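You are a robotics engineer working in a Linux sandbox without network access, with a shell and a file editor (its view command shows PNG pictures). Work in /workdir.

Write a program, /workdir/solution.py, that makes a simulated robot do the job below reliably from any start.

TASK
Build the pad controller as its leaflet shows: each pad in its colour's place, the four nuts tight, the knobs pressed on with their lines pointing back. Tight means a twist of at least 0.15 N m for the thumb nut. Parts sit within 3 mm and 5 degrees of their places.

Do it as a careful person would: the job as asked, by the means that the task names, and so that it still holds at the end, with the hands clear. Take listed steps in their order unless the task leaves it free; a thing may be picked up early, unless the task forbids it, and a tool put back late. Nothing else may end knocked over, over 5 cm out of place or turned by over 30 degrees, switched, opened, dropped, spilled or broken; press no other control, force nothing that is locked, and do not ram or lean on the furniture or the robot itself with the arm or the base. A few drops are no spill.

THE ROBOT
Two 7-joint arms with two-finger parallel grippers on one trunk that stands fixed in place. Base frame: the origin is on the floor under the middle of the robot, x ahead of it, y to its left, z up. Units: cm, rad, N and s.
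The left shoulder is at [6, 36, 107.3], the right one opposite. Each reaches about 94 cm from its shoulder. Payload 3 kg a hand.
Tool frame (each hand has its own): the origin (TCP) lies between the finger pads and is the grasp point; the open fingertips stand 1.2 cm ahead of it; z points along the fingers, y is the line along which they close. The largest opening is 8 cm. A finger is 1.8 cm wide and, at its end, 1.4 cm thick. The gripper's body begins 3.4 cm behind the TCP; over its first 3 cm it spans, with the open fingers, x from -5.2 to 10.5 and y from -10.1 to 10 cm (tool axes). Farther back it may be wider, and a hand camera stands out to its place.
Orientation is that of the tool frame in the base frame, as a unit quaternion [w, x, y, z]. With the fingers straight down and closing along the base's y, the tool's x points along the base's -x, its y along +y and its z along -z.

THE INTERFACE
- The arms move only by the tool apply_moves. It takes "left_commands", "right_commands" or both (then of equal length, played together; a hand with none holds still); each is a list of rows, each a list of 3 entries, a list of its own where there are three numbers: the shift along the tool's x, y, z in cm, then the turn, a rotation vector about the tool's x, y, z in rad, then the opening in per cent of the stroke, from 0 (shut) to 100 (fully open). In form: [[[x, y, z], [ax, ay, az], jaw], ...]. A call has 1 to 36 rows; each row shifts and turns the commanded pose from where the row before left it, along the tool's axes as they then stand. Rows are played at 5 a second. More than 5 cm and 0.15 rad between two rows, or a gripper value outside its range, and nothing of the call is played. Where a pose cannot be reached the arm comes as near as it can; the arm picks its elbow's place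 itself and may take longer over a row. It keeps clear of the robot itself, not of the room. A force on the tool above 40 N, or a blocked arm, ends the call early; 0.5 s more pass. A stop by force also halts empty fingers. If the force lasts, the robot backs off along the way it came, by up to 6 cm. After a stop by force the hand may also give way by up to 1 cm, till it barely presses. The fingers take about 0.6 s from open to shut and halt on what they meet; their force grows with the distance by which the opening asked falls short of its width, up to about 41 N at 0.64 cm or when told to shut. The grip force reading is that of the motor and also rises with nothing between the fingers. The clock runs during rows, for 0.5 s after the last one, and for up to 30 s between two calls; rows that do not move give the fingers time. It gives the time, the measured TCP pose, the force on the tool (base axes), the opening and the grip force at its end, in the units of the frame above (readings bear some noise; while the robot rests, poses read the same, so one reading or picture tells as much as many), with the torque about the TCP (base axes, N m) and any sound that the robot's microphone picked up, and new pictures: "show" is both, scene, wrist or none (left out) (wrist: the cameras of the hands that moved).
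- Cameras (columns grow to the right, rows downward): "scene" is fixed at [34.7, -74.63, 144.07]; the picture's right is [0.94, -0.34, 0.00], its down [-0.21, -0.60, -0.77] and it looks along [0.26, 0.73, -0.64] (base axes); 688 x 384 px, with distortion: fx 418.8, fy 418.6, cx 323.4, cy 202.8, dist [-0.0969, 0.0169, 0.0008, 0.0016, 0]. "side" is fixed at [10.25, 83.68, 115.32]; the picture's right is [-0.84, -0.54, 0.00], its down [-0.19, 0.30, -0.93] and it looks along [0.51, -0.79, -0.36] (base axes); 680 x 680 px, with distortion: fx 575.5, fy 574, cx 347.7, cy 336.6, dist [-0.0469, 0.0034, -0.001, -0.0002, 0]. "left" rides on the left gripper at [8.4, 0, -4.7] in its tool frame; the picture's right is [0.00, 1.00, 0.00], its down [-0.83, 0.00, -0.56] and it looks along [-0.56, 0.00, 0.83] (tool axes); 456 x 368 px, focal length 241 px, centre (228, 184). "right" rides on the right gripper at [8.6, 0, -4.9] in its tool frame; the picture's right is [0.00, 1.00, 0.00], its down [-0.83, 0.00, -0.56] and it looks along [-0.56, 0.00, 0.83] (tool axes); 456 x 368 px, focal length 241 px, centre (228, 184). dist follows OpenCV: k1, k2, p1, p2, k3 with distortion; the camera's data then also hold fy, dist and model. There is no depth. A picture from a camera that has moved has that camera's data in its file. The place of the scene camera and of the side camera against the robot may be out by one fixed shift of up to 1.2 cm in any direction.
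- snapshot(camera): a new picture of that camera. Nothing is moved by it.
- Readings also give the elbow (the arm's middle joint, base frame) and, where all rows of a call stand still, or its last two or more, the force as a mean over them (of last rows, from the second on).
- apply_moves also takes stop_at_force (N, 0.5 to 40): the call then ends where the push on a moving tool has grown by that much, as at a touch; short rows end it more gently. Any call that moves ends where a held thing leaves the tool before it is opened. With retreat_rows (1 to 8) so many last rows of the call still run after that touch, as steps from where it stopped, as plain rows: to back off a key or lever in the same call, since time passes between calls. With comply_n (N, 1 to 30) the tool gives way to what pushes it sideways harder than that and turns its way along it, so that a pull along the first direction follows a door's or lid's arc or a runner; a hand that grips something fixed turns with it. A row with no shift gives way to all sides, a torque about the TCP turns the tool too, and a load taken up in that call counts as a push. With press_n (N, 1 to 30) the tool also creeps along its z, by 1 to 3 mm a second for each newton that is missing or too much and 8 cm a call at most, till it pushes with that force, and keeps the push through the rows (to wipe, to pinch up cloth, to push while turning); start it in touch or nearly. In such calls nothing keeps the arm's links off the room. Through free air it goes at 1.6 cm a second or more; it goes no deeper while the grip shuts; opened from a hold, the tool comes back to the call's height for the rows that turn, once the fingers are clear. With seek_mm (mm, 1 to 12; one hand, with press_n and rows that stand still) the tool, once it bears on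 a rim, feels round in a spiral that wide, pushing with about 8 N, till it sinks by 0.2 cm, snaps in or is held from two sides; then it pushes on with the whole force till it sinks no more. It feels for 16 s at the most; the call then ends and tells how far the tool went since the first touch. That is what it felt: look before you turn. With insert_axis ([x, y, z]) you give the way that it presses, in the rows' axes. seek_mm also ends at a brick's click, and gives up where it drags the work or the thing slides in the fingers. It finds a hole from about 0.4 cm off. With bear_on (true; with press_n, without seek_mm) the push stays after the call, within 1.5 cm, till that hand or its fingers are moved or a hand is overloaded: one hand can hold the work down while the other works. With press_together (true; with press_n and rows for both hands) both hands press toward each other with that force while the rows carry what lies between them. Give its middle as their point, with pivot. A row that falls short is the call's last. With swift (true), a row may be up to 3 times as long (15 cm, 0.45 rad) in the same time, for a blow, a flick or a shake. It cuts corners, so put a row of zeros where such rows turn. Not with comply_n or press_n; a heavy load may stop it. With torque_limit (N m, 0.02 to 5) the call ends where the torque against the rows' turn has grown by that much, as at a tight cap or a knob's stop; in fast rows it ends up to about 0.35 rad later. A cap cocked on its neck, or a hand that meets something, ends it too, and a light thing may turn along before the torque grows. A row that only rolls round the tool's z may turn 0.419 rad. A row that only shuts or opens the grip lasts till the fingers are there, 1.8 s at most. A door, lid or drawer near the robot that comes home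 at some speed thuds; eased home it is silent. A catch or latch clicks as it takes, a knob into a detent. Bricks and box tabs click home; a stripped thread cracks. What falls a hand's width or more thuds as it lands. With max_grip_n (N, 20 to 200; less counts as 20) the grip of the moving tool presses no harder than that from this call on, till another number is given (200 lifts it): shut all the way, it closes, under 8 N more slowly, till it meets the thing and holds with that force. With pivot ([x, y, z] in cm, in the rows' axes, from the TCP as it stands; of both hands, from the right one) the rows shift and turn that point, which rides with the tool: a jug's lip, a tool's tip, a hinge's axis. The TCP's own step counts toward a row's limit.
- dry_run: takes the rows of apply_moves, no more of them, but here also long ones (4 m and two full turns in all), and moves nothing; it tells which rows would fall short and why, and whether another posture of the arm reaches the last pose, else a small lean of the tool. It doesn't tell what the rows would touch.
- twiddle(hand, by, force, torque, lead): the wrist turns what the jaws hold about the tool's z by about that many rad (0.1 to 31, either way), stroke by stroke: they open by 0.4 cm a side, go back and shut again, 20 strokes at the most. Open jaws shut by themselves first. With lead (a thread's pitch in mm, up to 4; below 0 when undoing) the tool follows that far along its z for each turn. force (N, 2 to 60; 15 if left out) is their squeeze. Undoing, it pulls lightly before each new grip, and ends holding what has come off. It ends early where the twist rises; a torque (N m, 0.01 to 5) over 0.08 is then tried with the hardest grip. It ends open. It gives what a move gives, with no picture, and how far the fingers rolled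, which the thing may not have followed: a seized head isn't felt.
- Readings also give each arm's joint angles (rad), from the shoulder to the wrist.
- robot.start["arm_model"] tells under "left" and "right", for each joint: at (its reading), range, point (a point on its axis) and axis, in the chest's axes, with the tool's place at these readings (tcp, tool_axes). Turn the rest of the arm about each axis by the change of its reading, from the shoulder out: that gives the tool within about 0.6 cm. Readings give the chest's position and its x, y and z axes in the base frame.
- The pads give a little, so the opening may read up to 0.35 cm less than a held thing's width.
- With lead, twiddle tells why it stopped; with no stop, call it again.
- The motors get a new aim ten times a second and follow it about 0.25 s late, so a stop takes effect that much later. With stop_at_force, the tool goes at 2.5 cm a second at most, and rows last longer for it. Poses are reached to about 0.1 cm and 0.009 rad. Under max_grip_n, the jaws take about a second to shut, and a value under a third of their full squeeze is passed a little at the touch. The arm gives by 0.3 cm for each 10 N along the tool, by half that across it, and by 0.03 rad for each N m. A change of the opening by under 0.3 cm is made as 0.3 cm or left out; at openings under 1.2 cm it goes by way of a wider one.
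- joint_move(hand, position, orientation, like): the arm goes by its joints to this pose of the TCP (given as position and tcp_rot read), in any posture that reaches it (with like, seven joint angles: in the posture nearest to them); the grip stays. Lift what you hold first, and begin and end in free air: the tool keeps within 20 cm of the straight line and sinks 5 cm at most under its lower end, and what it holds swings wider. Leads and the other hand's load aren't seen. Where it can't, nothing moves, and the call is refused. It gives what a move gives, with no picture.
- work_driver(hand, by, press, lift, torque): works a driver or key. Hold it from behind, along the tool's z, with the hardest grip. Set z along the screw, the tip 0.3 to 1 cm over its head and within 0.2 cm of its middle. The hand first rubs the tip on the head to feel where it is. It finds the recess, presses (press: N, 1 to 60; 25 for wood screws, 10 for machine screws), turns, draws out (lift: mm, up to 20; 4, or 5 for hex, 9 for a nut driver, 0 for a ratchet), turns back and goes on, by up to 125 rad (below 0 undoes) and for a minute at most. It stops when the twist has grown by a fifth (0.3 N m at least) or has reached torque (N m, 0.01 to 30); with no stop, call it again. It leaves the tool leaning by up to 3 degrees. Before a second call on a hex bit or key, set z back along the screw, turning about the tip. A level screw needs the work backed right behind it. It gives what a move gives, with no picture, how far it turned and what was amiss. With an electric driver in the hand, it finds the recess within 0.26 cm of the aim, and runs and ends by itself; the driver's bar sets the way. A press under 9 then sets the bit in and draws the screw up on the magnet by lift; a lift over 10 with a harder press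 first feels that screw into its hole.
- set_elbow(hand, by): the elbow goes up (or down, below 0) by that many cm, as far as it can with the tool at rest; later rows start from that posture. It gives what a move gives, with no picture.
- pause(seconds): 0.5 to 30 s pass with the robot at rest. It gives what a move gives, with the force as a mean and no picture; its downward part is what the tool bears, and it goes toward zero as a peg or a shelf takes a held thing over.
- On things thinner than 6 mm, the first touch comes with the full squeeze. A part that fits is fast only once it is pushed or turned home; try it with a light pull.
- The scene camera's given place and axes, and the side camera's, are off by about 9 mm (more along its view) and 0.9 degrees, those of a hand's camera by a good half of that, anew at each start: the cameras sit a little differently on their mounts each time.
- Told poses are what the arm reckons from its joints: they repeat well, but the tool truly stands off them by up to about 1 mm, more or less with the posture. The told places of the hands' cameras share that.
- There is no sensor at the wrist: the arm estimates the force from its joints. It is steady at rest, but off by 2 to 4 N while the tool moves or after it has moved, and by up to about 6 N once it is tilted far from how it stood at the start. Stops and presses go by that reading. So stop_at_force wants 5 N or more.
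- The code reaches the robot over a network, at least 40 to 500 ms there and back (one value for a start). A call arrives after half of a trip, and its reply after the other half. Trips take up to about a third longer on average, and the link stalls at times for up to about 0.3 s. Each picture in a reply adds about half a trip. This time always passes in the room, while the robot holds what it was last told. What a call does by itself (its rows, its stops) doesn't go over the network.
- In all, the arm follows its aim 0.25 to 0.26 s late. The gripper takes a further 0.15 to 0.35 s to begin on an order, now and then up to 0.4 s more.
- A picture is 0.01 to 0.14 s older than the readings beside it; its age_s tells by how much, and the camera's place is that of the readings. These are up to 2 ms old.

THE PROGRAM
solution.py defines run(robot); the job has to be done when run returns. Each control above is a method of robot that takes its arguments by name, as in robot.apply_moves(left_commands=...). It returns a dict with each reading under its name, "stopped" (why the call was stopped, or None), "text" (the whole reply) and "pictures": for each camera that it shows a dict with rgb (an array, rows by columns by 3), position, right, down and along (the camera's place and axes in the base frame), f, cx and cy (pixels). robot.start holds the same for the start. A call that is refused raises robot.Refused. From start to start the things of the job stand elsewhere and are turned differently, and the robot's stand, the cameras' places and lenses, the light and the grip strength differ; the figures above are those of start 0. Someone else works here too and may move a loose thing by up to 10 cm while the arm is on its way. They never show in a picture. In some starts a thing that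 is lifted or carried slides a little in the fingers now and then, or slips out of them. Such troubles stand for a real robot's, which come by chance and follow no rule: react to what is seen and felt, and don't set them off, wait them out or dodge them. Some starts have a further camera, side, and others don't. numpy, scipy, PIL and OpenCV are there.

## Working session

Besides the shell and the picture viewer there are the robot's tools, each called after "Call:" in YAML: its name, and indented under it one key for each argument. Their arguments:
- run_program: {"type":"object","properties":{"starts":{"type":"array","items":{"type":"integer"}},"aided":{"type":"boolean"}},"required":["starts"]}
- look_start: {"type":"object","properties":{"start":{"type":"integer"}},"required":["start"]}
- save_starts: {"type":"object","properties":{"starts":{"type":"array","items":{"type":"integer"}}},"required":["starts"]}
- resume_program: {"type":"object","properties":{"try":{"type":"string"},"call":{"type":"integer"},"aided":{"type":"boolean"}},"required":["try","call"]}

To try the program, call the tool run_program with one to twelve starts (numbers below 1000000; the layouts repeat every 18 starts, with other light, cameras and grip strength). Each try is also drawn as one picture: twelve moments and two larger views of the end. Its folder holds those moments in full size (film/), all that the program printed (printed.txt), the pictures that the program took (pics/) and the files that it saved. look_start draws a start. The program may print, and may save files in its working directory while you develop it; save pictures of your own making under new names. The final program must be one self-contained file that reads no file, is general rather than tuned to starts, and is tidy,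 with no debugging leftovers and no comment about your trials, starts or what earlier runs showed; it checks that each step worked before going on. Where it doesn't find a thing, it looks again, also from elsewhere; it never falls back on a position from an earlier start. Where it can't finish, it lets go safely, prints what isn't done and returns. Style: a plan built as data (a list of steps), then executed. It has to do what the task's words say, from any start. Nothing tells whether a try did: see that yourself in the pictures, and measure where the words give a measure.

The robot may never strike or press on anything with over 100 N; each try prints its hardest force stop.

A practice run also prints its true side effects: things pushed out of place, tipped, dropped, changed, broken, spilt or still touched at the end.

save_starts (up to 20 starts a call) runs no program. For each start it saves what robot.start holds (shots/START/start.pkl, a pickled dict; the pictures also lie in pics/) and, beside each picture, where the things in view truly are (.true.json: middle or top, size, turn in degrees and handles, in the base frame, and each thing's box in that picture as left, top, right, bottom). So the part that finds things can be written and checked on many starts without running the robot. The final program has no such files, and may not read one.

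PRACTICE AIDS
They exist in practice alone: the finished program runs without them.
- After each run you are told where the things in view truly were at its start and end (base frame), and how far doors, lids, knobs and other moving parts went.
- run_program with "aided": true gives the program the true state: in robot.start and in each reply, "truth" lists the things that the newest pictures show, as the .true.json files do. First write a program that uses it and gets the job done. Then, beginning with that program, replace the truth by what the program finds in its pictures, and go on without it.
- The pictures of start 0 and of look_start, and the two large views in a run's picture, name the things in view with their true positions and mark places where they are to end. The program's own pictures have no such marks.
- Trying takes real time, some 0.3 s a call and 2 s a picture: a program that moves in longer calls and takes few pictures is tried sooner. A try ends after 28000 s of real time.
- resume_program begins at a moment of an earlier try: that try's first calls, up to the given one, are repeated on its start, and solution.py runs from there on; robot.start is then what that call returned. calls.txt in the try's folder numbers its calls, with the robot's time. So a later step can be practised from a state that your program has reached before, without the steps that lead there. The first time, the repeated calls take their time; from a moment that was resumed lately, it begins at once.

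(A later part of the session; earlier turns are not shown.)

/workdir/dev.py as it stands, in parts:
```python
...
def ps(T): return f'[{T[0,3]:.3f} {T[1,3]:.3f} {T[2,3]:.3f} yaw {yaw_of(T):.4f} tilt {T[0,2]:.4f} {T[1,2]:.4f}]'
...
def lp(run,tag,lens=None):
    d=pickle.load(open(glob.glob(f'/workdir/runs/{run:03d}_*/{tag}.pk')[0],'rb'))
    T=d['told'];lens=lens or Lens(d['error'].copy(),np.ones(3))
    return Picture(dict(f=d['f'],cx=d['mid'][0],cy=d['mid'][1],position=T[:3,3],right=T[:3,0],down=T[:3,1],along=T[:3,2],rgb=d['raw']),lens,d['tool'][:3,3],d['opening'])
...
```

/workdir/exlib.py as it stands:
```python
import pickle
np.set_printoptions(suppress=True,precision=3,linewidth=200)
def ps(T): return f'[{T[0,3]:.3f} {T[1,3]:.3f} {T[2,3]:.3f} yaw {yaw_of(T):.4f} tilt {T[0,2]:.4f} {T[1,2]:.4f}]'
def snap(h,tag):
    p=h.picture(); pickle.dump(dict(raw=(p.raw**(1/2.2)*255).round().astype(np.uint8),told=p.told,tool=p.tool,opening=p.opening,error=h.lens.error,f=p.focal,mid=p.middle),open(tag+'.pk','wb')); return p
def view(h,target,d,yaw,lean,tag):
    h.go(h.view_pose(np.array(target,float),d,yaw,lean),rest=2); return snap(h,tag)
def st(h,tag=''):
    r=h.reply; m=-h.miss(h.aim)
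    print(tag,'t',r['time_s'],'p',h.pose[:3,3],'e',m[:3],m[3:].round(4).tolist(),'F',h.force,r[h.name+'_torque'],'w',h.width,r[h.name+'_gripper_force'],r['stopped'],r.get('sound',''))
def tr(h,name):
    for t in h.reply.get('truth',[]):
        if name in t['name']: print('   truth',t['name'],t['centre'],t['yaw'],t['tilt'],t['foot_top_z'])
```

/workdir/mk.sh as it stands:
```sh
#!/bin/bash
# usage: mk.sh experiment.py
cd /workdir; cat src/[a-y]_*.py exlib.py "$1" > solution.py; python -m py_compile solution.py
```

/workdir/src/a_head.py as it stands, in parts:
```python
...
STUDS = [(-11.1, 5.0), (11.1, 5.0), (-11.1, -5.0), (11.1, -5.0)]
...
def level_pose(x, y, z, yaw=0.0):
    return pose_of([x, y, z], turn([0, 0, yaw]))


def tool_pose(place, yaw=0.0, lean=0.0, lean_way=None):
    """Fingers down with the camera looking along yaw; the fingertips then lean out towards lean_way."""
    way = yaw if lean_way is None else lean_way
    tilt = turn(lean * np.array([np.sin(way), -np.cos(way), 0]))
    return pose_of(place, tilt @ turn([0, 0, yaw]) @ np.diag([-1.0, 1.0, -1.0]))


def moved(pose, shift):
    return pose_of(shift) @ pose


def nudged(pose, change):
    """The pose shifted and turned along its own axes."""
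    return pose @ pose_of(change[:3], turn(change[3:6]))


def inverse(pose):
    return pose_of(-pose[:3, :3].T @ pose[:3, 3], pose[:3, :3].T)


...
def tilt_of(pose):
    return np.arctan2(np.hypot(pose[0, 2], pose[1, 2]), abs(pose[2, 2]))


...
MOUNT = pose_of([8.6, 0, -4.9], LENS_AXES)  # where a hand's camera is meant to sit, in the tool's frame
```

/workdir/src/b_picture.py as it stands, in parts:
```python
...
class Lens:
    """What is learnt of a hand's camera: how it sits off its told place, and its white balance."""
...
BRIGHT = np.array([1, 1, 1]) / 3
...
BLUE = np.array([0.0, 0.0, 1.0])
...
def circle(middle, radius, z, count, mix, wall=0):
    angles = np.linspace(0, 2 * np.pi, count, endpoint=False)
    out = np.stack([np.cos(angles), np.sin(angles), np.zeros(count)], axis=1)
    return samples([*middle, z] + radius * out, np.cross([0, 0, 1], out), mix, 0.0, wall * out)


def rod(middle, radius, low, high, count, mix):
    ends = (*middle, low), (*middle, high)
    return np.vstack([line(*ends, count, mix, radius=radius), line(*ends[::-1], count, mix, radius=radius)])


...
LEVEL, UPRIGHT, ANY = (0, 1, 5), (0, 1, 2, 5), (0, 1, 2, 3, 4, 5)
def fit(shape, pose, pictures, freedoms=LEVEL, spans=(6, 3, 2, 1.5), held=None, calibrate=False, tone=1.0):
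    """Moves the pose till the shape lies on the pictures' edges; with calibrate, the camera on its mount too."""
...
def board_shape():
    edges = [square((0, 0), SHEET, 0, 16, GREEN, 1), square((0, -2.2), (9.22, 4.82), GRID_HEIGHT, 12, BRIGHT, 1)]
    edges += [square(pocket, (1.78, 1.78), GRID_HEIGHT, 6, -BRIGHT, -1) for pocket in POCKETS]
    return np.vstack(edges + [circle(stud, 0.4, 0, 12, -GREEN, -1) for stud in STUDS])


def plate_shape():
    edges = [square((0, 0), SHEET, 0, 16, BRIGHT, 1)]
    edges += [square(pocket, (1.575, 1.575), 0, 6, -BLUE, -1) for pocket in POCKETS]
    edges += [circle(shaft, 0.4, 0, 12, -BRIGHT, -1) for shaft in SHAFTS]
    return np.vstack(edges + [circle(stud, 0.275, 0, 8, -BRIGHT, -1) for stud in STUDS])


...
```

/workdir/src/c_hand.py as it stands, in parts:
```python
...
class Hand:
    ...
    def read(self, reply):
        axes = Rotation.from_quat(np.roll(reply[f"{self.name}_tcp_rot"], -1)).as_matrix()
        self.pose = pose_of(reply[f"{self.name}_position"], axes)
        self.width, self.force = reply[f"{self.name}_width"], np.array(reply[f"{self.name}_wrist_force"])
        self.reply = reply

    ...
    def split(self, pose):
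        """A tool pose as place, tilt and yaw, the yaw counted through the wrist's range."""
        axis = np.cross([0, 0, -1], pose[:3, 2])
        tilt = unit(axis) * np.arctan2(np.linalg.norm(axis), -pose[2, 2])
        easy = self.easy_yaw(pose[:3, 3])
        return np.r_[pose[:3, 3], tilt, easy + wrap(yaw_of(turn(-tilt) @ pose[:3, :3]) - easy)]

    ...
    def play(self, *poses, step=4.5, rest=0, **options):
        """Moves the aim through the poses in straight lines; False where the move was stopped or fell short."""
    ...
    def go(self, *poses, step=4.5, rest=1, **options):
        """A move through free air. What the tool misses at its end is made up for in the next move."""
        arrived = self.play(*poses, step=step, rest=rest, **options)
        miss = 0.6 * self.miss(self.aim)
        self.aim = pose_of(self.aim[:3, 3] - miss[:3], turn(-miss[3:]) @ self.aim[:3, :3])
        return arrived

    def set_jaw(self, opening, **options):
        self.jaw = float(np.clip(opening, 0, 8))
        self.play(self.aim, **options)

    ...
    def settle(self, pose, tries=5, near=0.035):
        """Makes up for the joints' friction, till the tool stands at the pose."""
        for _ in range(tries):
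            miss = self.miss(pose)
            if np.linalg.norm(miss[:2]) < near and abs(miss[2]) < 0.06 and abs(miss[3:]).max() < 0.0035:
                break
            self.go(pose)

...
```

View /workdir/tmp/m1.png

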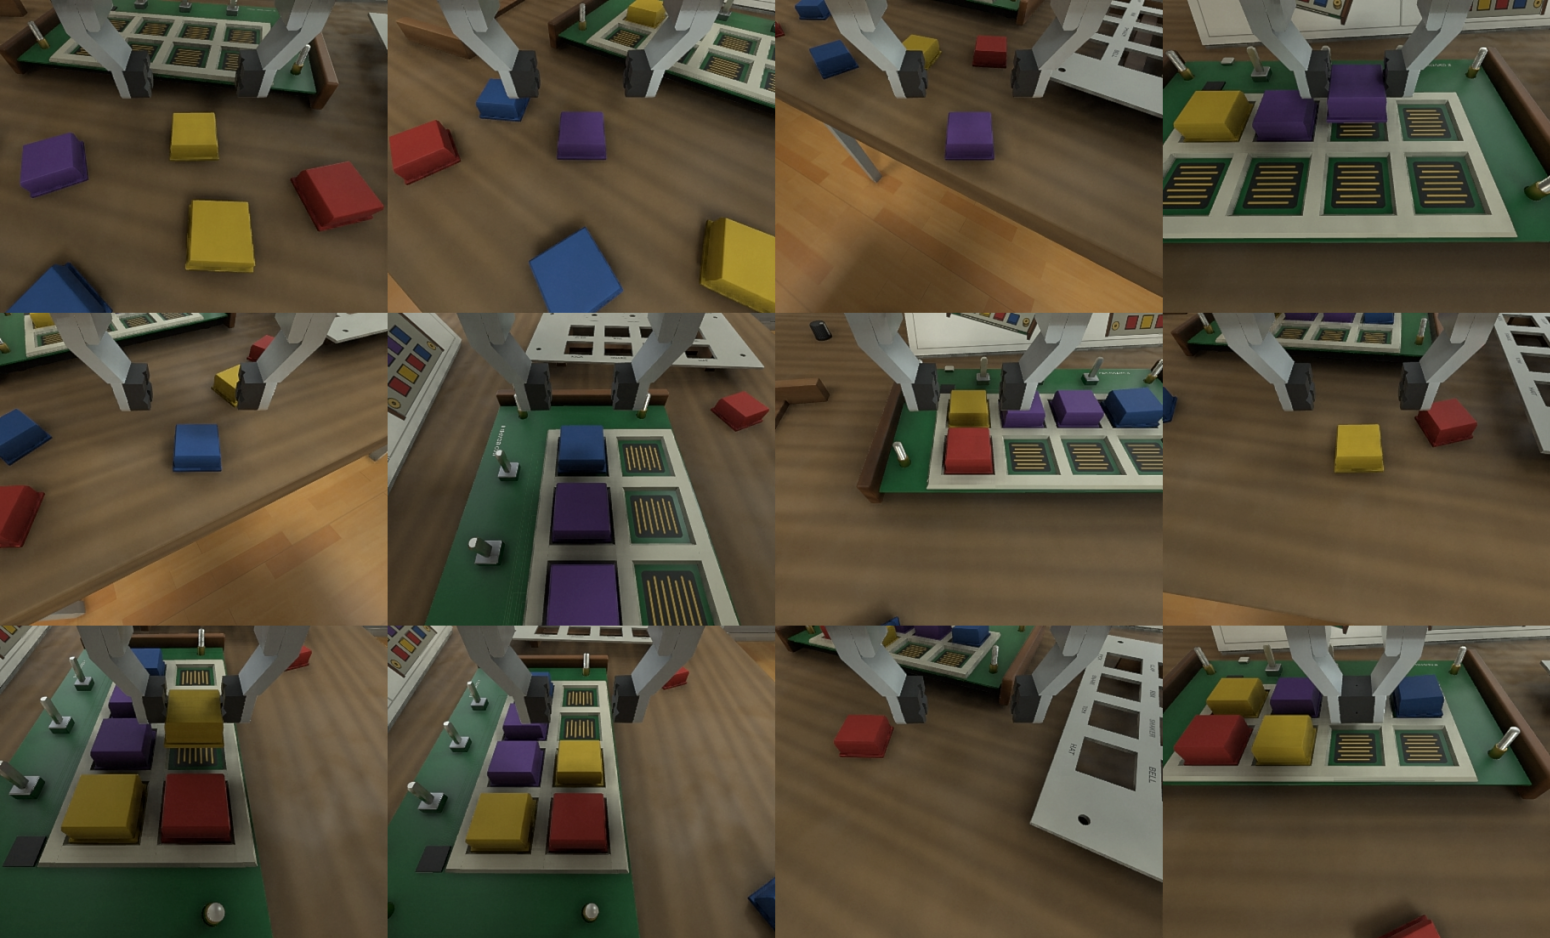

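```bash
cd /workdir; cat > m8.py <<'EOF'
from dev import *
def cal(tags,shape,pose,e0=None):
    L=Lens(np.zeros(6),np.ones(3));pics=[lp(int(t.split(':')[0]),t.split(':')[1],L) for t in tags.split()]
    f=fit(shape,pose,pics,UPRIGHT,(10,8,6,4,3,2,1.5,1.5),calibrate=True);print(ps(f.pose),round(f.share,3),L.error.round(4),'eye',(nudged(MOUNT,L.error))[:3,3]);
    return L,f.pose,pics
P=level_pose(67,-17.6,76.2,3.08)
cal('10:f0 10:f1 10:f2 10:f3',plate_shape(),P)
L,T,pics=cal('10:f0 10:f1 10:f2 10:f3 12:k0 12:k1 12:k2 12:k3 12:k4',plate_shape(),P)
for p in pics: print('   ',ps(fit(plate_shape(),T,[p],UPRIGHT).pose))
for t in ('g1','g2'):
    p=lp(11,t,L);print(ps(inverse(p.tool)@fit(plate_shape(),p.tool@inverse(tool_pose([0,0,.75],np.pi/2)),[p],ANY).pose))
cal('10:f0 10:f1 12:k1 12:k2 12:k4',plate_shape(),P)
cal('10:f0 12:k1 12:k3',plate_shape(),P)
B=level_pose(68.9,32.8,76.16,.122)
L,T,pics=cal('7:b0 7:b1 7:b2 7:b3',board_shape(),B)
L,T,pics=cal('7:b0 7:b1 7:b2 7:b3 8:g0',board_shape(),B)
for t in ('g1','g2','g3'):
    p=lp(8,t,L);print(ps(inverse(p.tool)@fit(board_shape(),p.tool@inverse(tool_pose([0,0,1.25],np.pi/2)),[p],ANY).pose))
for i in range(5): print('   ',ps(fit(board_shape(),level_pose(73.8,8.12,75.745,-1.575),[lp(12,f'm{i}',L)],UPRIGHT).pose))
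EOF
python m8.py
```

```text
[66.985 -17.596 76.250 yaw 3.0779 tilt 0.0000 0.0000] 1.0 [-0.025  0.107 -0.492  0.005  0.007 -0.002] eye [ 8.788 -0.025 -5.367]
[66.984 -17.608 76.268 yaw 3.0742 tilt 0.0000 0.0000] 1.0 [ 0.008  0.07  -0.519  0.004  0.006  0.002] eye [ 8.834  0.008 -5.368]
    [67.000 -17.574 76.280 yaw 3.0738 tilt 0.0000 0.0000]
    [66.998 -17.612 76.267 yaw 3.0740 tilt 0.0000 0.0000]
    [66.966 -17.607 76.296 yaw 3.0744 tilt 0.0000 0.0000]
    [66.971 -17.583 76.269 yaw 3.0740 tilt 0.0000 0.0000]
    [66.984 -17.604 76.278 yaw 3.0745 tilt 0.0000 0.0000]
    [66.985 -17.611 76.275 yaw 3.0741 tilt 0.0000 0.0000]
    [66.980 -17.608 76.274 yaw 3.0742 tilt 0.0000 0.0000]
    [66.993 -17.604 76.251 yaw 3.0742 tilt 0.0000 0.0000]
    [66.978 -17.607 76.258 yaw 3.0746 tilt 0.0000 0.0000]
[-0.122 0.001 0.754 yaw 1.5725 tilt 0.0008 0.0007]
[-0.124 0.002 0.757 yaw 1.5721 tilt 0.0010 0.0005]
[66.986 -17.609 76.271 yaw 3.0744 tilt 0.0000 0.0000] 1.0 [ 0.011  0.073 -0.522  0.004  0.006  0.002] eye [ 8.833  0.011 -5.372]
[66.988 -17.614 76.275 yaw 3.0687 tilt 0.0000 0.0000] 1.0 [ 0.052  0.083 -0.533  0.005  0.004  0.007] eye [ 8.831  0.052 -5.387]
[68.895 32.784 76.121 yaw 0.1325 tilt 0.0000 0.0000] 0.97 [-0.016  0.053 -1.179 -0.004  0.005 -0.001] eye [ 9.219 -0.016 -5.905]
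[68.887 32.784 76.160 yaw 0.1274 tilt 0.0000 0.0000] 0.963 [-0.069  0.076 -1.221 -0.004  0.007  0.004] eye [ 9.224 -0.069 -5.952]
[0.070 -0.014 1.258 yaw 1.5716 tilt 0.0052 -0.0012]
[0.067 -0.010 1.255 yaw 1.5708 tilt 0.0059 -0.0002]
[0.067 -0.022 1.259 yaw 1.5706 tilt 0.0048 -0.0010]
    [73.851 8.087 75.734 yaw -1.5689 tilt 0.0000 0.0000]
    [73.815 8.045 75.790 yaw -1.5693 tilt 0.0000 0.0000]
    [73.842 8.055 75.746 yaw -1.5699 tilt 0.0000 0.0000]
    [73.817 8.073 75.746 yaw -1.5696 tilt 0.0000 0.0000]
    [73.821 8.074 75.709 yaw -1.5694 tilt 0.0000 0.0000]
```

```bash
cd /workdir; cat >> src/b_picture.py <<'EOF'
def stud_shape(low, high):
    return np.vstack([rod(stud, 0.28, low, high, 6, BLUE) for stud in STUDS])


def nut_shape():
    return np.vstack([circle((0, 0), 0.985, 1.48, 24, BRIGHT), circle((0, 0), 0.255, 1.48, 10, -BRIGHT)])


def knob_shape():
    return np.vstack([circle((0, 0), 0.97, 1.8, 24, -BRIGHT, 1), circle((0, 0), 1.05, 0, 24, -BRIGHT, -1),
                      rod((0, 0), 1.02, 0, 1.8, 4, -BRIGHT)])


EOF
cat > ex7.py <<'EOF'
def run(robot):
    L=Hand(robot,'left');R=Hand(robot,'right')
    R.lens.error=np.array([0.008,0.07,-0.519,0.004,0.006,0.002])
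    B=level_pose(62,8.1,75.8,-1.57);P=level_pose(66.984,-17.608,76.268,3.0742)
    pics=[]
    for i,(h,y) in enumerate([(13,0),(7,0),(7,.8)]):
        R.go(tool_pose(B[:3,3]+[0,0,h],y),rest=2);pics.append(snap(R,f'r{i}'))
    f=fit(board_shape(),B,pics,UPRIGHT,(8,5,3,2));print(ps(f.pose),f[1:])
    f=fit(stud_shape(1.1,2.1),f.pose,pics,LEVEL,(3,2,1.5),tone=.2);print(ps(f.pose),f[1:]);C=f.pose
    grip=tool_pose([0,0,.85],np.pi/2)
    R.jaw=2.3
    R.go(moved(R.aim,[0,0,4]),moved(P@grip,[0,0,10]),moved(P@grip,[0,0,4]),rest=2);p=snap(R,'g0')
    f=fit(plate_shape(),P,[p],LEVEL);print(ps(f.pose),f[1:]);P=f.pose
    R.go(P@grip,step=1);st(R)
    R.set_jaw(0);st(R,'shut');held=inverse(grip)
    R.go(moved(R.aim,[0,0,1]),moved(R.aim,[0,0,6]),step=1.5,rest=2);st(R,'lift')
    def at(h): return C@level_pose(0,0,h+.2)@inverse(held)
    R.go(at(6),step=2.5,rest=2);st(R,'over')
    R.go(at(2.9),step=1,rest=2);p=snap(R,'g3')
    f=fit(plate_shape(),p.tool@held,[p],ANY);print(ps(f.pose),f[1:], ps(inverse(p.tool)@f.pose))
    held=inverse(p.tool)@f.pose;R.go(at(2.55));R.settle(at(2.55),near=.02);st(R,'near');print(ps(inverse(C)@R.pose@held))
    for h in np.r_[2.3,2.1,1.9,1.7,1.5,1.3,1.1]:
        R.play(moved(R.aim,[0,0,at(h)[2,3]-R.aim[2,3]]),step=.3,rest=1);st(R,f'h {h:.1f}');print(ps(inverse(C)@R.pose@held))
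        if R.pose[2,3]-R.aim[2,3]>.15: break
    p=snap(R,'g4')
    f=fit(plate_shape(),p.tool@held,[p],ANY);print(ps(f.pose),f[1:], ps(inverse(p.tool)@f.pose))
    R.set_jaw(R.width+.5);st(R,'open');R.go(moved(R.aim,[0,0,8]),rest=2);p=snap(R,'g5')
    f=fit(plate_shape(),C@level_pose(0,0,1),[p,view(R,C[:3,3],22,.6,-.1,'g6')],ANY,(12,8,5,3,2));print(ps(f.pose),f[1:]);P=f.pose
    R.go(moved(R.aim,[0,0,2]))
    if tilt_of(P)>.015: return
    N=level_pose(59.3,-33.3,74.05);grip=tool_pose([0,0,.5+1.2],0)
    R.jaw=3.6
    R.go(moved(N@grip,[0,0,12]),moved(N@grip,[0,0,3.5]),rest=2);p=snap(R,'n0')
    f=fit(nut_shape(),N,[p],(0,1),(8,5,3,2));print(ps(f.pose),f[1:]);N=f.pose
    R.go(N@grip,step=1.5);st(R);R.set_jaw(0);st(R,'shut');held=inverse(R.pose)@N
    S=P@level_pose(11.1,-5,0,np.pi/2)
    at=lambda h: moved(S@inverse(held),[0,0,h])
    R.go(moved(R.aim,[0,0,7]),at(5),at(2.2),rest=2);p=snap(R,'n1')
    f=fit(nut_shape(),p.tool@held,[p],(0,1,2),(5,3,2));print(ps(held),ps(inverse(p.tool)@f.pose),f[1:])
    f=fit(plate_shape(),P,[p],LEVEL,(5,3,2));print(ps(f.pose),f[1:]);S=f.pose@level_pose(11.1,-5,0,np.pi/2)
    held[:2,3]=0
    R.go(at(1.5));R.settle(at(1.5),near=.02);st(R,'near')
    for h in np.r_[1.3,1.1,.9,.7,.5,.3,.1,-.1]:
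        R.play(moved(R.aim,[0,0,at(h)[2,3]-R.aim[2,3]]),step=.3,rest=1);st(R,f'h {h:.1f}')
        if R.pose[2,3]-R.aim[2,3]>.15: break
    snap(R,'n2')
    for k in range(4):
        r=robot.twiddle(hand='right',by=20,lead=.8,torque=.2);R.read(r);print(r['text']);R.aim=R.pose;R.jaw=R.width;snap(R,f'n{3+k}');tr(R,'nut');tr(R,'plate')
        if r['stopped']: break
EOF
./mk.sh ex7.py
```

```text
(no output)
```

Call:
resume_program:
  try: "runs/012_start0"
  call: 290
  aided: true

```text
start 0: the program ran to its end; ended at 528 s after 32 calls; force stops 0; side effects: none; picture: runs/013_start0/film.png
truly, at the start (base frame, cm): pad circuit board middle [68.9, 32.8, 77.3], turned 7.0 degrees; face plate middle [67.0, -17.6, 76.1], turned 176.0 degrees; yellow drum pad middle [61.4, 3.8, 74.7], turned -79.0 degrees; purple drum pad middle [57.6, 12.1, 74.7], turned 33.0 degrees; purple drum pad middle [48.4, -8.2, 74.7], turned -61.0 degrees; blue drum pad middle [50.4, 7.8, 74.7], turned 64.0 degrees; red drum pad middle [51.0, 20.0, 74.7], turned -24.0 degrees; yellow drum pad middle [55.3, 1.3, 74.7], turned 98.0 degrees; red drum pad middle [58.7, -4.8, 74.7], turned -67.0 degrees; blue drum pad middle [57.4, 19.2, 74.7], turned 117.0 degrees; thumb nut middle [59.3, -33.3, 74.7], turned -135.0 degrees; thumb nut middle [65.3, -38.4, 74.7], turned 54.0 degrees; thumb nut middle [53.2, -37.6, 74.7], turned 56.0 degrees; thumb nut middle [71.3, -30.8, 74.7], turned 43.0 degrees; black knob middle [55.3, 44.5, 74.9], turned -83.0 degrees; black knob middle [68.8, 46.0, 74.9], turned -67.0 degrees
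truly, at the end (base frame, cm): pad circuit board middle [62.1, 8.1, 76.9], turned -90.0 degrees; face plate middle [66.0, -13.7, 76.1], turned -168.0 degrees; yellow drum pad middle [62.0, 14.7, 76.5], turned -90.0 degrees; purple drum pad middle [62.0, 10.3, 76.5], turned -90.0 degrees; purple drum pad middle [62.1, 5.8, 76.5], turned -90.0 degrees; blue drum pad middle [62.1, 1.5, 76.5], turned 1.0 degrees; red drum pad middle [57.6, 14.6, 76.5], turned 1.0 degrees; yellow drum pad middle [57.6, 10.2, 76.5], turned 0.0 degrees; red drum pad middle [57.6, 5.8, 76.5], turned -179.0 degrees; blue drum pad middle [54.5, 0.8, 74.7], turned 90.0 degrees; thumb nut middle [59.3, -33.3, 74.7], turned -135.0 degrees; thumb nut middle [65.3, -38.4, 74.7], turned 54.0 degrees; thumb nut middle [53.2, -37.6, 74.7], turned 56.0 degrees; thumb nut middle [71.3, -30.8, 74.7], turned 43.0 degrees; black knob middle [55.3, 44.5, 74.9], turned -83.0 degrees; black knob middle [68.8, 46.0, 74.9], turned -67.0 degrees
.5587 tilt 0.0000 0.0000] (np.float64(0.9294117647058824), 79)
[66.972 -17.597 76.268 yaw 3.0733 tilt 0.0000 0.0000] (np.float64(1.0), 132)
 t 492.1 p [ 66.96 -17.56  77.17] e [-0.005  0.015  0.021] [-0.0005, 0.0006, -0.0004] F [-0.3 -0.9  1.2] [-0.15, 0.15, -0.1] w 2.29 0.1 None 
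shut t 493.5 p [ 66.96 -17.56  77.18] e [-0.005  0.015  0.031] [-0.0005, 0.0006, -0.0004] F [ 0.3 -1.   1.3] [-0.19, 0.21, -0.04] w 1.19 41.4 None 
lift t 495.8 p [ 67.01 -17.59  83.17] e [ 0.018 -0.006  0.008] [-0.0002, 0.0002, -0.0002] F [-0.1  0.1  0.1] [-0.14, 0.17, -0.38] w 1.17 41.0 None 
over t 497.3 p [ 65.61 -10.6   83.04] e [-0. -0. -0.] [-0.0, -0.0, -0.0] F [-0.3 -1.  -0.1] [0.17, 0.22, -0.21] w 0.0 31.4 stopped in row 4 (right hand): the held thing left the tool; the commanded pose is now the measured one 
[61.993 8.001 78.883 yaw -1.5576 tilt -0.0430 -0.0031] (np.float64(0.12244897959183673), 12) [0.048 0.021 0.867 yaw 1.5655 tilt 0.0417 -0.0019]
near t 511.1 p [62.07  8.   79.38] e [-0.01  -0.001  0.002] [0.0016, -0.0007, 0.0005] F [-0.6  0.1  0.5] [-0.25, 0.12, -0.06] w 0.0 31.5 None 
[-0.001 -0.024 2.754 yaw 0.0011 tilt 0.0040 -0.0017]
h 2.3 t 512.4 p [62.06  8.02 79.15] e [-0.02   0.019  0.024] [0.0016, -0.0027, 0.0005] F [ 0.8 -0.5  1.3] [-0.18, 0.36, -0.06] w 0.0 32.4 None 
[-0.021 -0.032 2.524 yaw 0.0011 tilt 0.0040 -0.0037]
h 2.1 t 513.6 p [62.04  8.03 78.98] e [-0.04   0.029  0.054] [0.0016, -0.0007, 0.0005] F [ 0.6 -0.2  1.6] [-0.21, 0.42, 0.0] w 0.0 31.9 None 
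[-0.032 -0.054 2.354 yaw 0.0011 tilt 0.0040 -0.0017]
h 1.9 t 514.9 p [62.03  8.02 78.75] e [-0.05   0.019  0.024] [0.0016, -0.0007, 0.0005] F [0.5 0.  1.4] [-0.28, 0.32, 0.03] w 0.0 31.9 None 
[-0.022 -0.064 2.124 yaw 0.0011 tilt 0.0040 -0.0017]
h 1.7 t 516.1 p [62.05  8.03 78.51] e [-0.03   0.029 -0.016] [0.0016, -0.0007, 0.0005] F [-0.2  0.   0.7] [-0.26, 0.22, 0.04] w 0.0 31.9 None 
[-0.031 -0.044 1.884 yaw 0.0011 tilt 0.0040 -0.0017]
h 1.5 t 517.3 p [62.05  8.04 78.48] e [-0.03   0.039  0.154] [0.0016, -0.0027, -0.0015] F [-1.3 -0.9  4.3] [-0.29, 0.21, 0.05] w 0.0 31.9 None 
[-0.042 -0.042 1.854 yaw -0.0009 tilt 0.0040 -0.0037]
[61.815 8.159 77.735 yaw -1.5509 tilt -0.0206 0.0029] (np.float64(0.1414141414141414), 14) [0.206 0.120 0.753 yaw 1.5594 tilt 0.0576 0.0045]
open t 519.9 p [62.07  8.02 78.48] e [-0.01   0.019  0.154] [-0.0045, 0.0013, -0.0054] F [-0.8 -0.2  4.4] [-0.25, 0.21, 0.05] w 0.4 0.3 None 
[61.846 7.918 75.777 yaw -1.5557 tilt 0.0064 -0.0155] (np.float64(0.6437125748502994), 215)
```

```bash
cd /workdir; cat runs/013_start0/printed.txt | grep -v '^left\|^chest\|elbow' | cut -c1-290; tail -2 runs/013_start0/calls.txt
```

```text
[62.004 8.060 75.762 yaw -1.5590 tilt 0.0000 0.0000] (np.float64(0.9133448873483535), 527)
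[62.011 8.021 75.762 yaw -1.5587 tilt 0.0000 0.0000] (np.float64(0.9294117647058824), 79)
[66.972 -17.597 76.268 yaw 3.0733 tilt 0.0000 0.0000] (np.float64(1.0), 132)
 t 492.1 p [ 66.96 -17.56  77.17] e [-0.005  0.015  0.021] [-0.0005, 0.0006, -0.0004] F [-0.3 -0.9  1.2] [-0.15, 0.15, -0.1] w 2.29 0.1 None 
shut t 493.5 p [ 66.96 -17.56  77.18] e [-0.005  0.015  0.031] [-0.0005, 0.0006, -0.0004] F [ 0.3 -1.   1.3] [-0.19, 0.21, -0.04] w 1.19 41.4 None 
lift t 495.8 p [ 67.01 -17.59  83.17] e [ 0.018 -0.006  0.008] [-0.0002, 0.0002, -0.0002] F [-0.1  0.1  0.1] [-0.14, 0.17, -0.38] w 1.17 41.0 None 
over t 497.3 p [ 65.61 -10.6   83.04] e [-0. -0. -0.] [-0.0, -0.0, -0.0] F [-0.3 -1.  -0.1] [0.17, 0.22, -0.21] w 0.0 31.4 stopped in row 4 (right hand): the held thing left the tool; the commanded pose is now the measured one 
[61.993 8.001 78.883 yaw -1.5576 tilt -0.0430 -0.0031] (np.float64(0.12244897959183673), 12) [0.048 0.021 0.867 yaw 1.5655 tilt 0.0417 -0.0019]
near t 511.1 p [62.07  8.   79.38] e [-0.01  -0.001  0.002] [0.0016, -0.0007, 0.0005] F [-0.6  0.1  0.5] [-0.25, 0.12, -0.06] w 0.0 31.5 None 
[-0.001 -0.024 2.754 yaw 0.0011 tilt 0.0040 -0.0017]
h 2.3 t 512.4 p [62.06  8.02 79.15] e [-0.02   0.019  0.024] [0.0016, -0.0027, 0.0005] F [ 0.8 -0.5  1.3] [-0.18, 0.36, -0.06] w 0.0 32.4 None 
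[-0.021 -0.032 2.524 yaw 0.0011 tilt 0.0040 -0.0037]
h 2.1 t 513.6 p [62.04  8.03 78.98] e [-0.04   0.029  0.054] [0.0016, -0.0007, 0.0005] F [ 0.6 -0.2  1.6] [-0.21, 0.42, 0.0] w 0.0 31.9 None 
[-0.032 -0.054 2.354 yaw 0.0011 tilt 0.0040 -0.0017]
h 1.9 t 514.9 p [62.03  8.02 78.75] e [-0.05   0.019  0.024] [0.0016, -0.0007, 0.0005] F [0.5 0.  1.4] [-0.28, 0.32, 0.03] w 0.0 31.9 None 
[-0.022 -0.064 2.124 yaw 0.0011 tilt 0.0040 -0.0017]
h 1.7 t 516.1 p [62.05  8.03 78.51] e [-0.03   0.029 -0.016] [0.0016, -0.0007, 0.0005] F [-0.2  0.   0.7] [-0.26, 0.22, 0.04] w 0.0 31.9 None 
[-0.031 -0.044 1.884 yaw 0.0011 tilt 0.0040 -0.0017]
h 1.5 t 517.3 p [62.05  8.04 78.48] e [-0.03   0.039  0.154] [0.0016, -0.0027, -0.0015] F [-1.3 -0.9  4.3] [-0.29, 0.21, 0.05] w 0.0 31.9 None 
[-0.042 -0.042 1.854 yaw -0.0009 tilt 0.0040 -0.0037]
[61.815 8.159 77.735 yaw -1.5509 tilt -0.0206 0.0029] (np.float64(0.1414141414141414), 14) [0.206 0.120 0.753 yaw 1.5594 tilt 0.0576 0.0045]
open t 519.9 p [62.07  8.02 78.48] e [-0.01   0.019  0.154] [-0.0045, 0.0013, -0.0054] F [-0.8 -0.2  4.4] [-0.25, 0.21, 0.05] w 0.4 0.3 None 
[61.846 7.918 75.777 yaw -1.5557 tilt 0.0064 -0.0155] (np.float64(0.6437125748502994), 215)
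321 526.0 s apply_moves
322 527.5 s apply_moves
```

```bash
cd /workdir; sed -i 's/grip=tool_pose(\[0,0,.85\],np.pi\/2)/grip=tool_pose([0,0,.7],np.pi\/2)/' ex7.py; ./mk.sh ex7.py
```

```text
(no output)
```

Call:
resume_program:
  try: "runs/012_start0"
  call: 290
  aided: true

```text
start 0: the program ran to its end; ended at 741 s after 56 calls; force stops 0; side effects: none; picture: runs/014_start0/film.png
truly, at the start (base frame, cm): pad circuit board middle [68.9, 32.8, 77.3], turned 7.0 degrees; face plate middle [67.0, -17.6, 76.1], turned 176.0 degrees; yellow drum pad middle [61.4, 3.8, 74.7], turned -79.0 degrees; purple drum pad middle [57.6, 12.1, 74.7], turned 33.0 degrees; purple drum pad middle [48.4, -8.2, 74.7], turned -61.0 degrees; blue drum pad middle [50.4, 7.8, 74.7], turned 64.0 degrees; red drum pad middle [51.0, 20.0, 74.7], turned -24.0 degrees; yellow drum pad middle [55.3, 1.3, 74.7], turned 98.0 degrees; red drum pad middle [58.7, -4.8, 74.7], turned -67.0 degrees; blue drum pad middle [57.4, 19.2, 74.7], turned 117.0 degrees; thumb nut middle [59.3, -33.3, 74.7], turned -135.0 degrees; thumb nut middle [65.3, -38.4, 74.7], turned 54.0 degrees; thumb nut middle [53.2, -37.6, 74.7], turned 56.0 degrees; thumb nut middle [71.3, -30.8, 74.7], turned 43.0 degrees; black knob middle [55.3, 44.5, 74.9], turned -83.0 degrees; black knob middle [68.8, 46.0, 74.9], turned -67.0 degrees
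truly, at the end (base frame, cm): pad circuit board middle [62.0, 8.0, 76.9], turned -90.0 degrees; face plate middle [62.0, 7.9, 76.6], turned -90.0 degrees; yellow drum pad middle [62.0, 14.6, 76.5], turned -90.0 degrees; purple drum pad middle [62.0, 10.2, 76.5], turned -90.0 degrees; purple drum pad middle [62.0, 5.8, 76.5], turned -90.0 degrees; blue drum pad middle [62.0, 1.4, 76.5], turned 0.0 degrees; red drum pad middle [57.5, 14.6, 76.5], turned 0.0 degrees; yellow drum pad middle [57.5, 10.2, 76.5], turned 0.0 degrees; red drum pad middle [57.6, 5.8, 76.5], turned -180.0 degrees; blue drum pad middle [54.4, 0.8, 74.7], turned 90.0 degrees; thumb nut middle [57.0, -3.1, 77.5], turned -141.0 degrees; thumb nut middle [65.3, -38.4, 74.7], turned 54.0 degrees; thumb nut middle [53.2, -37.6, 74.7], turned 56.0 degrees; thumb nut middle [71.3, -30.8, 74.7], turned 43.0 degrees; black knob middle [55.3, 44.5, 74.9], turned -83.0 degrees; black knob middle [68.8, 46.0, 74.9], turned -67.0 degrees
8.4, 74.7] 54.0 0 [74.0, 75.5]
   truth thumb nut [53.2, -37.6, 74.7] 56.0 0 [74.0, 75.5]
   truth thumb nut [71.3, -30.8, 74.7] 43.0 0 [74.0, 75.5]
   truth face plate [62.1, 8.0, 76.6] -90.0 0 [76.5, 76.7]
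time_s: 678.5
left_position: [44.99, 40.03, 99.89]
left_tcp_rot: [0.001, -0.001, 1.0, -0.003]
left_wrist_force: [-1.4, -0.9, -0.2]
left_mean force: [-1.58, -0.98, -0.32]
left_torque: [0.02, 0.02, -0.09]
left_width: 3.04
left_gripper_force: 0.0
left_joint angles: [-0.92, -0.536, 0.82, 2.644, 0.487, 0.939, -0.476]
left_elbow: [4.0, 23.4, 137.3]
right_position: [56.99, -3.1, 78.67]
right_tcp_rot: [-0.003, 0.768, 0.64, 0.0]
right_wrist_force: [0.2, 0.2, 0.2]
right_mean force: [0.12, 0.23, 0.25]
right_torque: [-0.23, 0.23, -0.14]
right_width: 3.11
right_gripper_force: 0.1
right_joint angles: [0.911, 0.661, -0.332, 1.967, 0.386, 0.578, 2.068]
right_elbow: [23.8, -17.5, 127.51]
chest position: [-0.01, -0.01, 107.29]
chest axes: [[1.0, 0.0, 0.0], [0.0, 1.0, 0.0], [0.0, 0.0, 1.0]]
fingers rolled: 15.708
strokes: 6
   truth thumb nut [57.0, -3.1, 77.5] 133.0 0 [76.8, 78.3]
   truth thumb nut [65.3, -38.4, 74.7] 54.0 0 [74.0, 75.5]
   truth thumb nut [53.2, -37.6, 74.7] 56.0 0 [74.0, 75.5]
   truth thumb nut [71.3, -30.8, 74.7] 43.0 0 [74.0, 75.5]
   truth face plate [62.0, 8.0, 76.6] -90.0 0 [76.5, 76.7]
time_s: 739.7
left_position: [44.99, 40.03, 99.89]
left_tcp_rot: [0.001, -0.001, 1.0, -0.003]
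left_wrist_force: [-0.8, -1.0, -0.7]
left_mean force: [-0.88, -1.04, -0.78]
left_torque: [0.02, 0.06, -0.19]
left_width: 3.04
left_gripper_force: 0.0
left_joint angles: [-0.918, -0.534, 0.819, 2.644, 0.485, 0.939, -0.475]
left_elbow: [3.9, 23.41, 137.41]
right_position: [56.99, -3.12, 78.65]
right_tcp_rot: [0.0, 1.0, 0.011, 0.003]
right_wrist_force: [0.0, -1.0, 1.2]
right_mean force: [0.06, -0.83, 1.12]
right_torque: [-0.1, 0.21, -0.06]
right_width: 3.11
right_gripper_force: 0.0
right_joint angles: [-0.009, 0.744, 0.583, 1.946, -0.67, 0.648, -2.159]
right_elbow: [32.52, -31.71, 125.91]
chest position: [-0.01, -0.01, 107.29]
chest axes: [[1.0, 0.0, 0.0], [0.0, 1.0, 0.0], [0.0, 0.0, 1.0]]
fingers rolled: 8.255
strokes: 7
stopped: the twist at the wrist rose to the torque asked for
   truth thumb nut [57.0, -3.1, 77.5] -141.0 0 [76.7, 78.2]
   truth thumb nut [65.3, -38.4, 74.7] 54.0 0 [74.0, 75.5]
   truth thumb nut [53.2, -37.6, 74.7] 56.0 0 [74.0, 75.5]
   truth thumb nut [71.3, -30.8, 74.7] 43.0 0 [74.0, 75.5]
   truth face plate [62.0, 7.9, 76.6] -90.0 0 [76.5, 76.7]
```

```bash
cd /workdir; cat runs/014_start0/printed.txt | grep -v '^left\|^chest\|elbow' | cut -c1-290; tail -2 runs/014_start0/calls.txt
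```

```text
[62.007 8.056 75.754 yaw -1.5593 tilt 0.0000 0.0000] (np.float64(0.9079861111111112), 523)
[62.013 8.013 75.754 yaw -1.5585 tilt 0.0000 0.0000] (np.float64(0.9186046511627907), 79)
[66.981 -17.598 76.268 yaw 3.0745 tilt 0.0000 0.0000] (np.float64(1.0), 132)
 t 492.2 p [ 66.97 -17.55  77.  ] e [-0.004  0.019  0.013] [-0.0, -0.0, -0.0009] F [ 0.2 -1.1  1.2] [-0.13, 0.19, -0.07] w 2.29 0.1 None 
shut t 493.9 p [ 66.96 -17.56  77.01] e [-0.014  0.009  0.023] [-0.0, -0.0, -0.0009] F [ 0.4 -1.4  1.2] [-0.17, 0.28, -0.03] w 1.19 41.4 None 
lift t 496.1 p [ 66.91 -17.63  82.92] e [-0.026 -0.024 -0.027] [-0.0, -0.0, -0.0004] F [ 0.  -0.7 -0.9] [-0.04, 0.28, -0.32] w 1.17 41.1 None 
over t 499.7 p [61.97  8.04 82.76] e [-0.017  0.011  0.042] [0.0016, -0.0008, 0.0015] F [ 0.  -1.  -1.9] [-0.09, 0.21, -0.13] w 1.17 41.7 None 
[62.054 7.944 78.843 yaw -1.5529 tilt -0.0022 -0.0023] (np.float64(1.0), 89) [-0.043 0.000 0.747 yaw 1.5696 tilt 0.0003 0.0010]
near t 510.4 p [61.97  8.03 79.28] e [-0.     0.008  0.012] [0.0012, -0.0001, -0.002] F [-0.2  0.1 -0.2] [-0.09, 0.15, -0.04] w 1.17 41.1 None 
[-0.021 0.000 2.779 yaw -0.0051 tilt 0.0030 -0.0003]
h 2.3 t 511.6 p [61.99  8.02 79.01] e [ 0.02  -0.002  0.009] [0.0012, -0.0001, -0.002] F [-0.8 -0.1 -0.1] [-0.05, 0.05, -0.02] w 1.17 41.0 None 
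[-0.011 0.020 2.509 yaw -0.0051 tilt 0.0030 -0.0003]
h 2.1 t 512.8 p [61.96  8.02 78.84] e [-0.01  -0.002  0.039] [0.0012, -0.0001, -0.002] F [-0.8 -0.3 -0.8] [0.0, 0.11, 0.03] w 1.17 40.8 None 
[-0.011 -0.010 2.339 yaw -0.0051 tilt 0.0030 -0.0003]
h 1.9 t 514.0 p [61.96  8.04 78.62] e [-0.01   0.018  0.019] [0.0012, -0.0001, -0.002] F [-0.5 -1.3 -1.1] [0.08, 0.15, -0.01] w 1.17 40.7 None 
[-0.031 -0.010 2.119 yaw -0.0051 tilt 0.0030 -0.0003]
h 1.7 t 515.2 p [61.98  8.04 78.49] e [0.01  0.018 0.089] [0.0012, -0.0001, -0.002] F [-0.3  0.1 -0.6] [-0.04, 0.13, -0.1] w 1.17 41.0 None 
[-0.031 0.010 1.989 yaw -0.0051 tilt 0.0030 -0.0003]
h 1.5 t 516.5 p [61.97  8.05 78.46] e [-0.     0.028  0.259] [0.0012, -0.0001, -0.002] F [-0.4 -0.6  1.9] [0.0, 0.17, -0.16] w 1.17 41.1 None 
[-0.041 0.001 1.959 yaw -0.0051 tilt 0.0030 -0.0003]
[62.024 8.043 77.711 yaw -1.5623 tilt -0.0012 -0.0023] (np.float64(1.0), 89) [-0.043 -0.000 0.749 yaw 1.5698 tilt 0.0004 0.0018]
open t 519.8 p [61.91  8.   78.48] e [-0.06  -0.022  0.279] [-0.0008, 0.0019, -0.0] F [-0.1 -1.2  0.7] [0.08, 0.2, -0.2] w 1.67 0.0 None 
[62.046 8.033 76.747 yaw -1.5592 tilt -0.0014 0.0005] (np.float64(0.9363636363636364), 309)
[59.271 -33.285 74.050 yaw -0.0000 tilt 0.0000 0.0000] (np.float64(0.9705882352941176), 33)
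 t 533.8 p [ 59.29 -33.25  75.77] e [0.007 0.014 0.008] [0.0008, -0.0008, 0.0008] F [-0.9  0.   1.2] [-0.05, 0.15, -0.07] w 3.56 0.1 None 
shut t 535.2 p [ 59.28 -33.26  75.76] e [-0.003  0.004 -0.002] [0.0008, -0.0008, 0.0008] F [-0.9  0.   1.2] [-0.03, 0.14, -0.06] w 1.91 40.6 None 
[0.012 -0.029 1.710 yaw 0.0020 tilt -0.0020 0.0020] [0.386 -0.002 1.499 yaw 0.0020 tilt -0.0020 0.0020] (np.float64(0.8421052631578947), 16)
[61.992 8.009 76.747 yaw -1.5608 tilt -0.0014 0.0005] (np.float64(0.9259259259259259), 75)
near t 546.1 p [57.09 -3.13 79.95] e [-0.003  0.005 -0.003] [-0.0014, 0.0014, 0.0] F [-0.1 -1.1  1. ] [0.15, 0.1, -0.26] w 1.91 41.1 None 
h 1.3 t 547.3 p [57.1  -3.14 79.73] e [ 0.007 -0.005 -0.026] [-0.0014, 0.0014, 0.0] F [ 0.1 -0.8  0.8] [0.12, 0.19, -0.12] w 1.91 41.6 None 
h 1.1 t 548.5 p [57.11 -3.14 79.54] e [ 0.017 -0.005 -0.016] [-0.0014, 0.0014, 0.0] F [ 0.1 -0.2  0.3] [0.11, 0.26, -0.05] w 1.91 41.2 None 
h 0.9 t 549.8 p [57.11 -3.11 79.3 ] e [ 0.017  0.025 -0.056] [-0.0014, 0.0014, 0.0] F [ 0.8  0.1 -0.3] [0.06, 0.34, -0.05] w 1.91 41.0 None 
h 0.7 t 551.0 p [57.11 -3.12 79.16] e [0.017 0.015 0.004] [-0.0014, 0.0014, 0.0] F [0.3 0.7 0.5] [-0.11, 0.26, -0.01] w 1.91 40.6 None 
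h 0.5 t 552.2 p [57.08 -3.11 78.97] e [-0.013  0.025  0.014] [-0.0014, 0.0014, 0.0] F [-0.8  1.2 -0.1] [-0.09, 0.19, 0.02] w 1.91 41.0 None 
h 0.3 t 553.5 p [57.08 -3.11 78.97] e [-0.013  0.025  0.214] [-0.0014, 0.0014, 0.0] F [-2.4 -0.1  4.3] [-0.07, 0.23, 0.03] w 1.91 41.3 None 
time_s: 616.8
right_position: [57.05, -3.1, 78.81]
right_tcp_rot: [-0.001, 0.765, 0.644, -0.005]
right_wrist_force: [-0.4, 0.6, 0.5]
right_mean force: [-0.06, 0.55, 0.59]
right_torque: [-0.22, 0.27, -0.17]
right_width: 3.13
right_gripper_force: 0.0
right_joint angles: [0.909, 0.66, -0.332, 1.96, 0.368, 0.592, 2.072]
fingers rolled: 17.453
strokes: 7
   truth thumb nut [57.1, -3.1, 77.7] -54.0 0 [77.0, 78.5]
   truth thumb nut [65.3, -38.4, 74.7] 54.0 0 [74.0, 75.5]
   truth thumb nut [53.2, -37.6, 74.7] 56.0 0 [74.0, 75.5]
   truth thumb nut [71.3, -30.8, 74.7] 43.0 0 [74.0, 75.5]
   truth face plate [62.1, 8.0, 76.6] -90.0 0 [76.5, 76.7]
time_s: 678.5
right_position: [56.99, -3.1, 78.67]
right_tcp_rot: [-0.003, 0.768, 0.64, 0.0]
right_wrist_force: [0.2, 0.2, 0.2]
right_mean force: [0.12, 0.23, 0.25]
right_torque: [-0.23, 0.23, -0.14]
right_width: 3.11
right_gripper_force: 0.1
right_joint angles: [0.911, 0.661, -0.332, 1.967, 0.386, 0.578, 2.068]
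fingers rolled: 15.708
strokes: 6
   truth thumb nut [57.0, -3.1, 77.5] 133.0 0 [76.8, 78.3]
   truth thumb nut [65.3, -38.4, 74.7] 54.0 0 [74.0, 75.5]
   truth thumb nut [53.2, -37.6, 74.7] 56.0 0 [74.0, 75.5]
   truth thumb nut [71.3, -30.8, 74.7] 43.0 0 [74.0, 75.5]
   truth face plate [62.0, 8.0, 76.6] -90.0 0 [76.5, 76.7]
time_s: 739.7
right_position: [56.99, -3.12, 78.65]
right_tcp_rot: [0.0, 1.0, 0.011, 0.003]
right_wrist_force: [0.0, -1.0, 1.2]
right_mean force: [0.06, -0.83, 1.12]
right_torque: [-0.1, 0.21, -0.06]
right_width: 3.11
right_gripper_force: 0.0
right_joint angles: [-0.009, 0.744, 0.583, 1.946, -0.67, 0.648, -2.159]
fingers rolled: 8.255
strokes: 7
stopped: the twist at the wrist rose to the torque asked for
   truth thumb nut [57.0, -3.1, 77.5] -141.0 0 [76.7, 78.2]
   truth thumb nut [65.3, -38.4, 74.7] 54.0 0 [74.0, 75.5]
   truth thumb nut [53.2, -37.6, 74.7] 56.0 0 [74.0, 75.5]
   truth thumb nut [71.3, -30.8, 74.7] 43.0 0 [74.0, 75.5]
   truth face plate [62.0, 7.9, 76.6] -90.0 0 [76.5, 76.7]
345 739.7 s twiddle
346 740.8 s apply_moves
```

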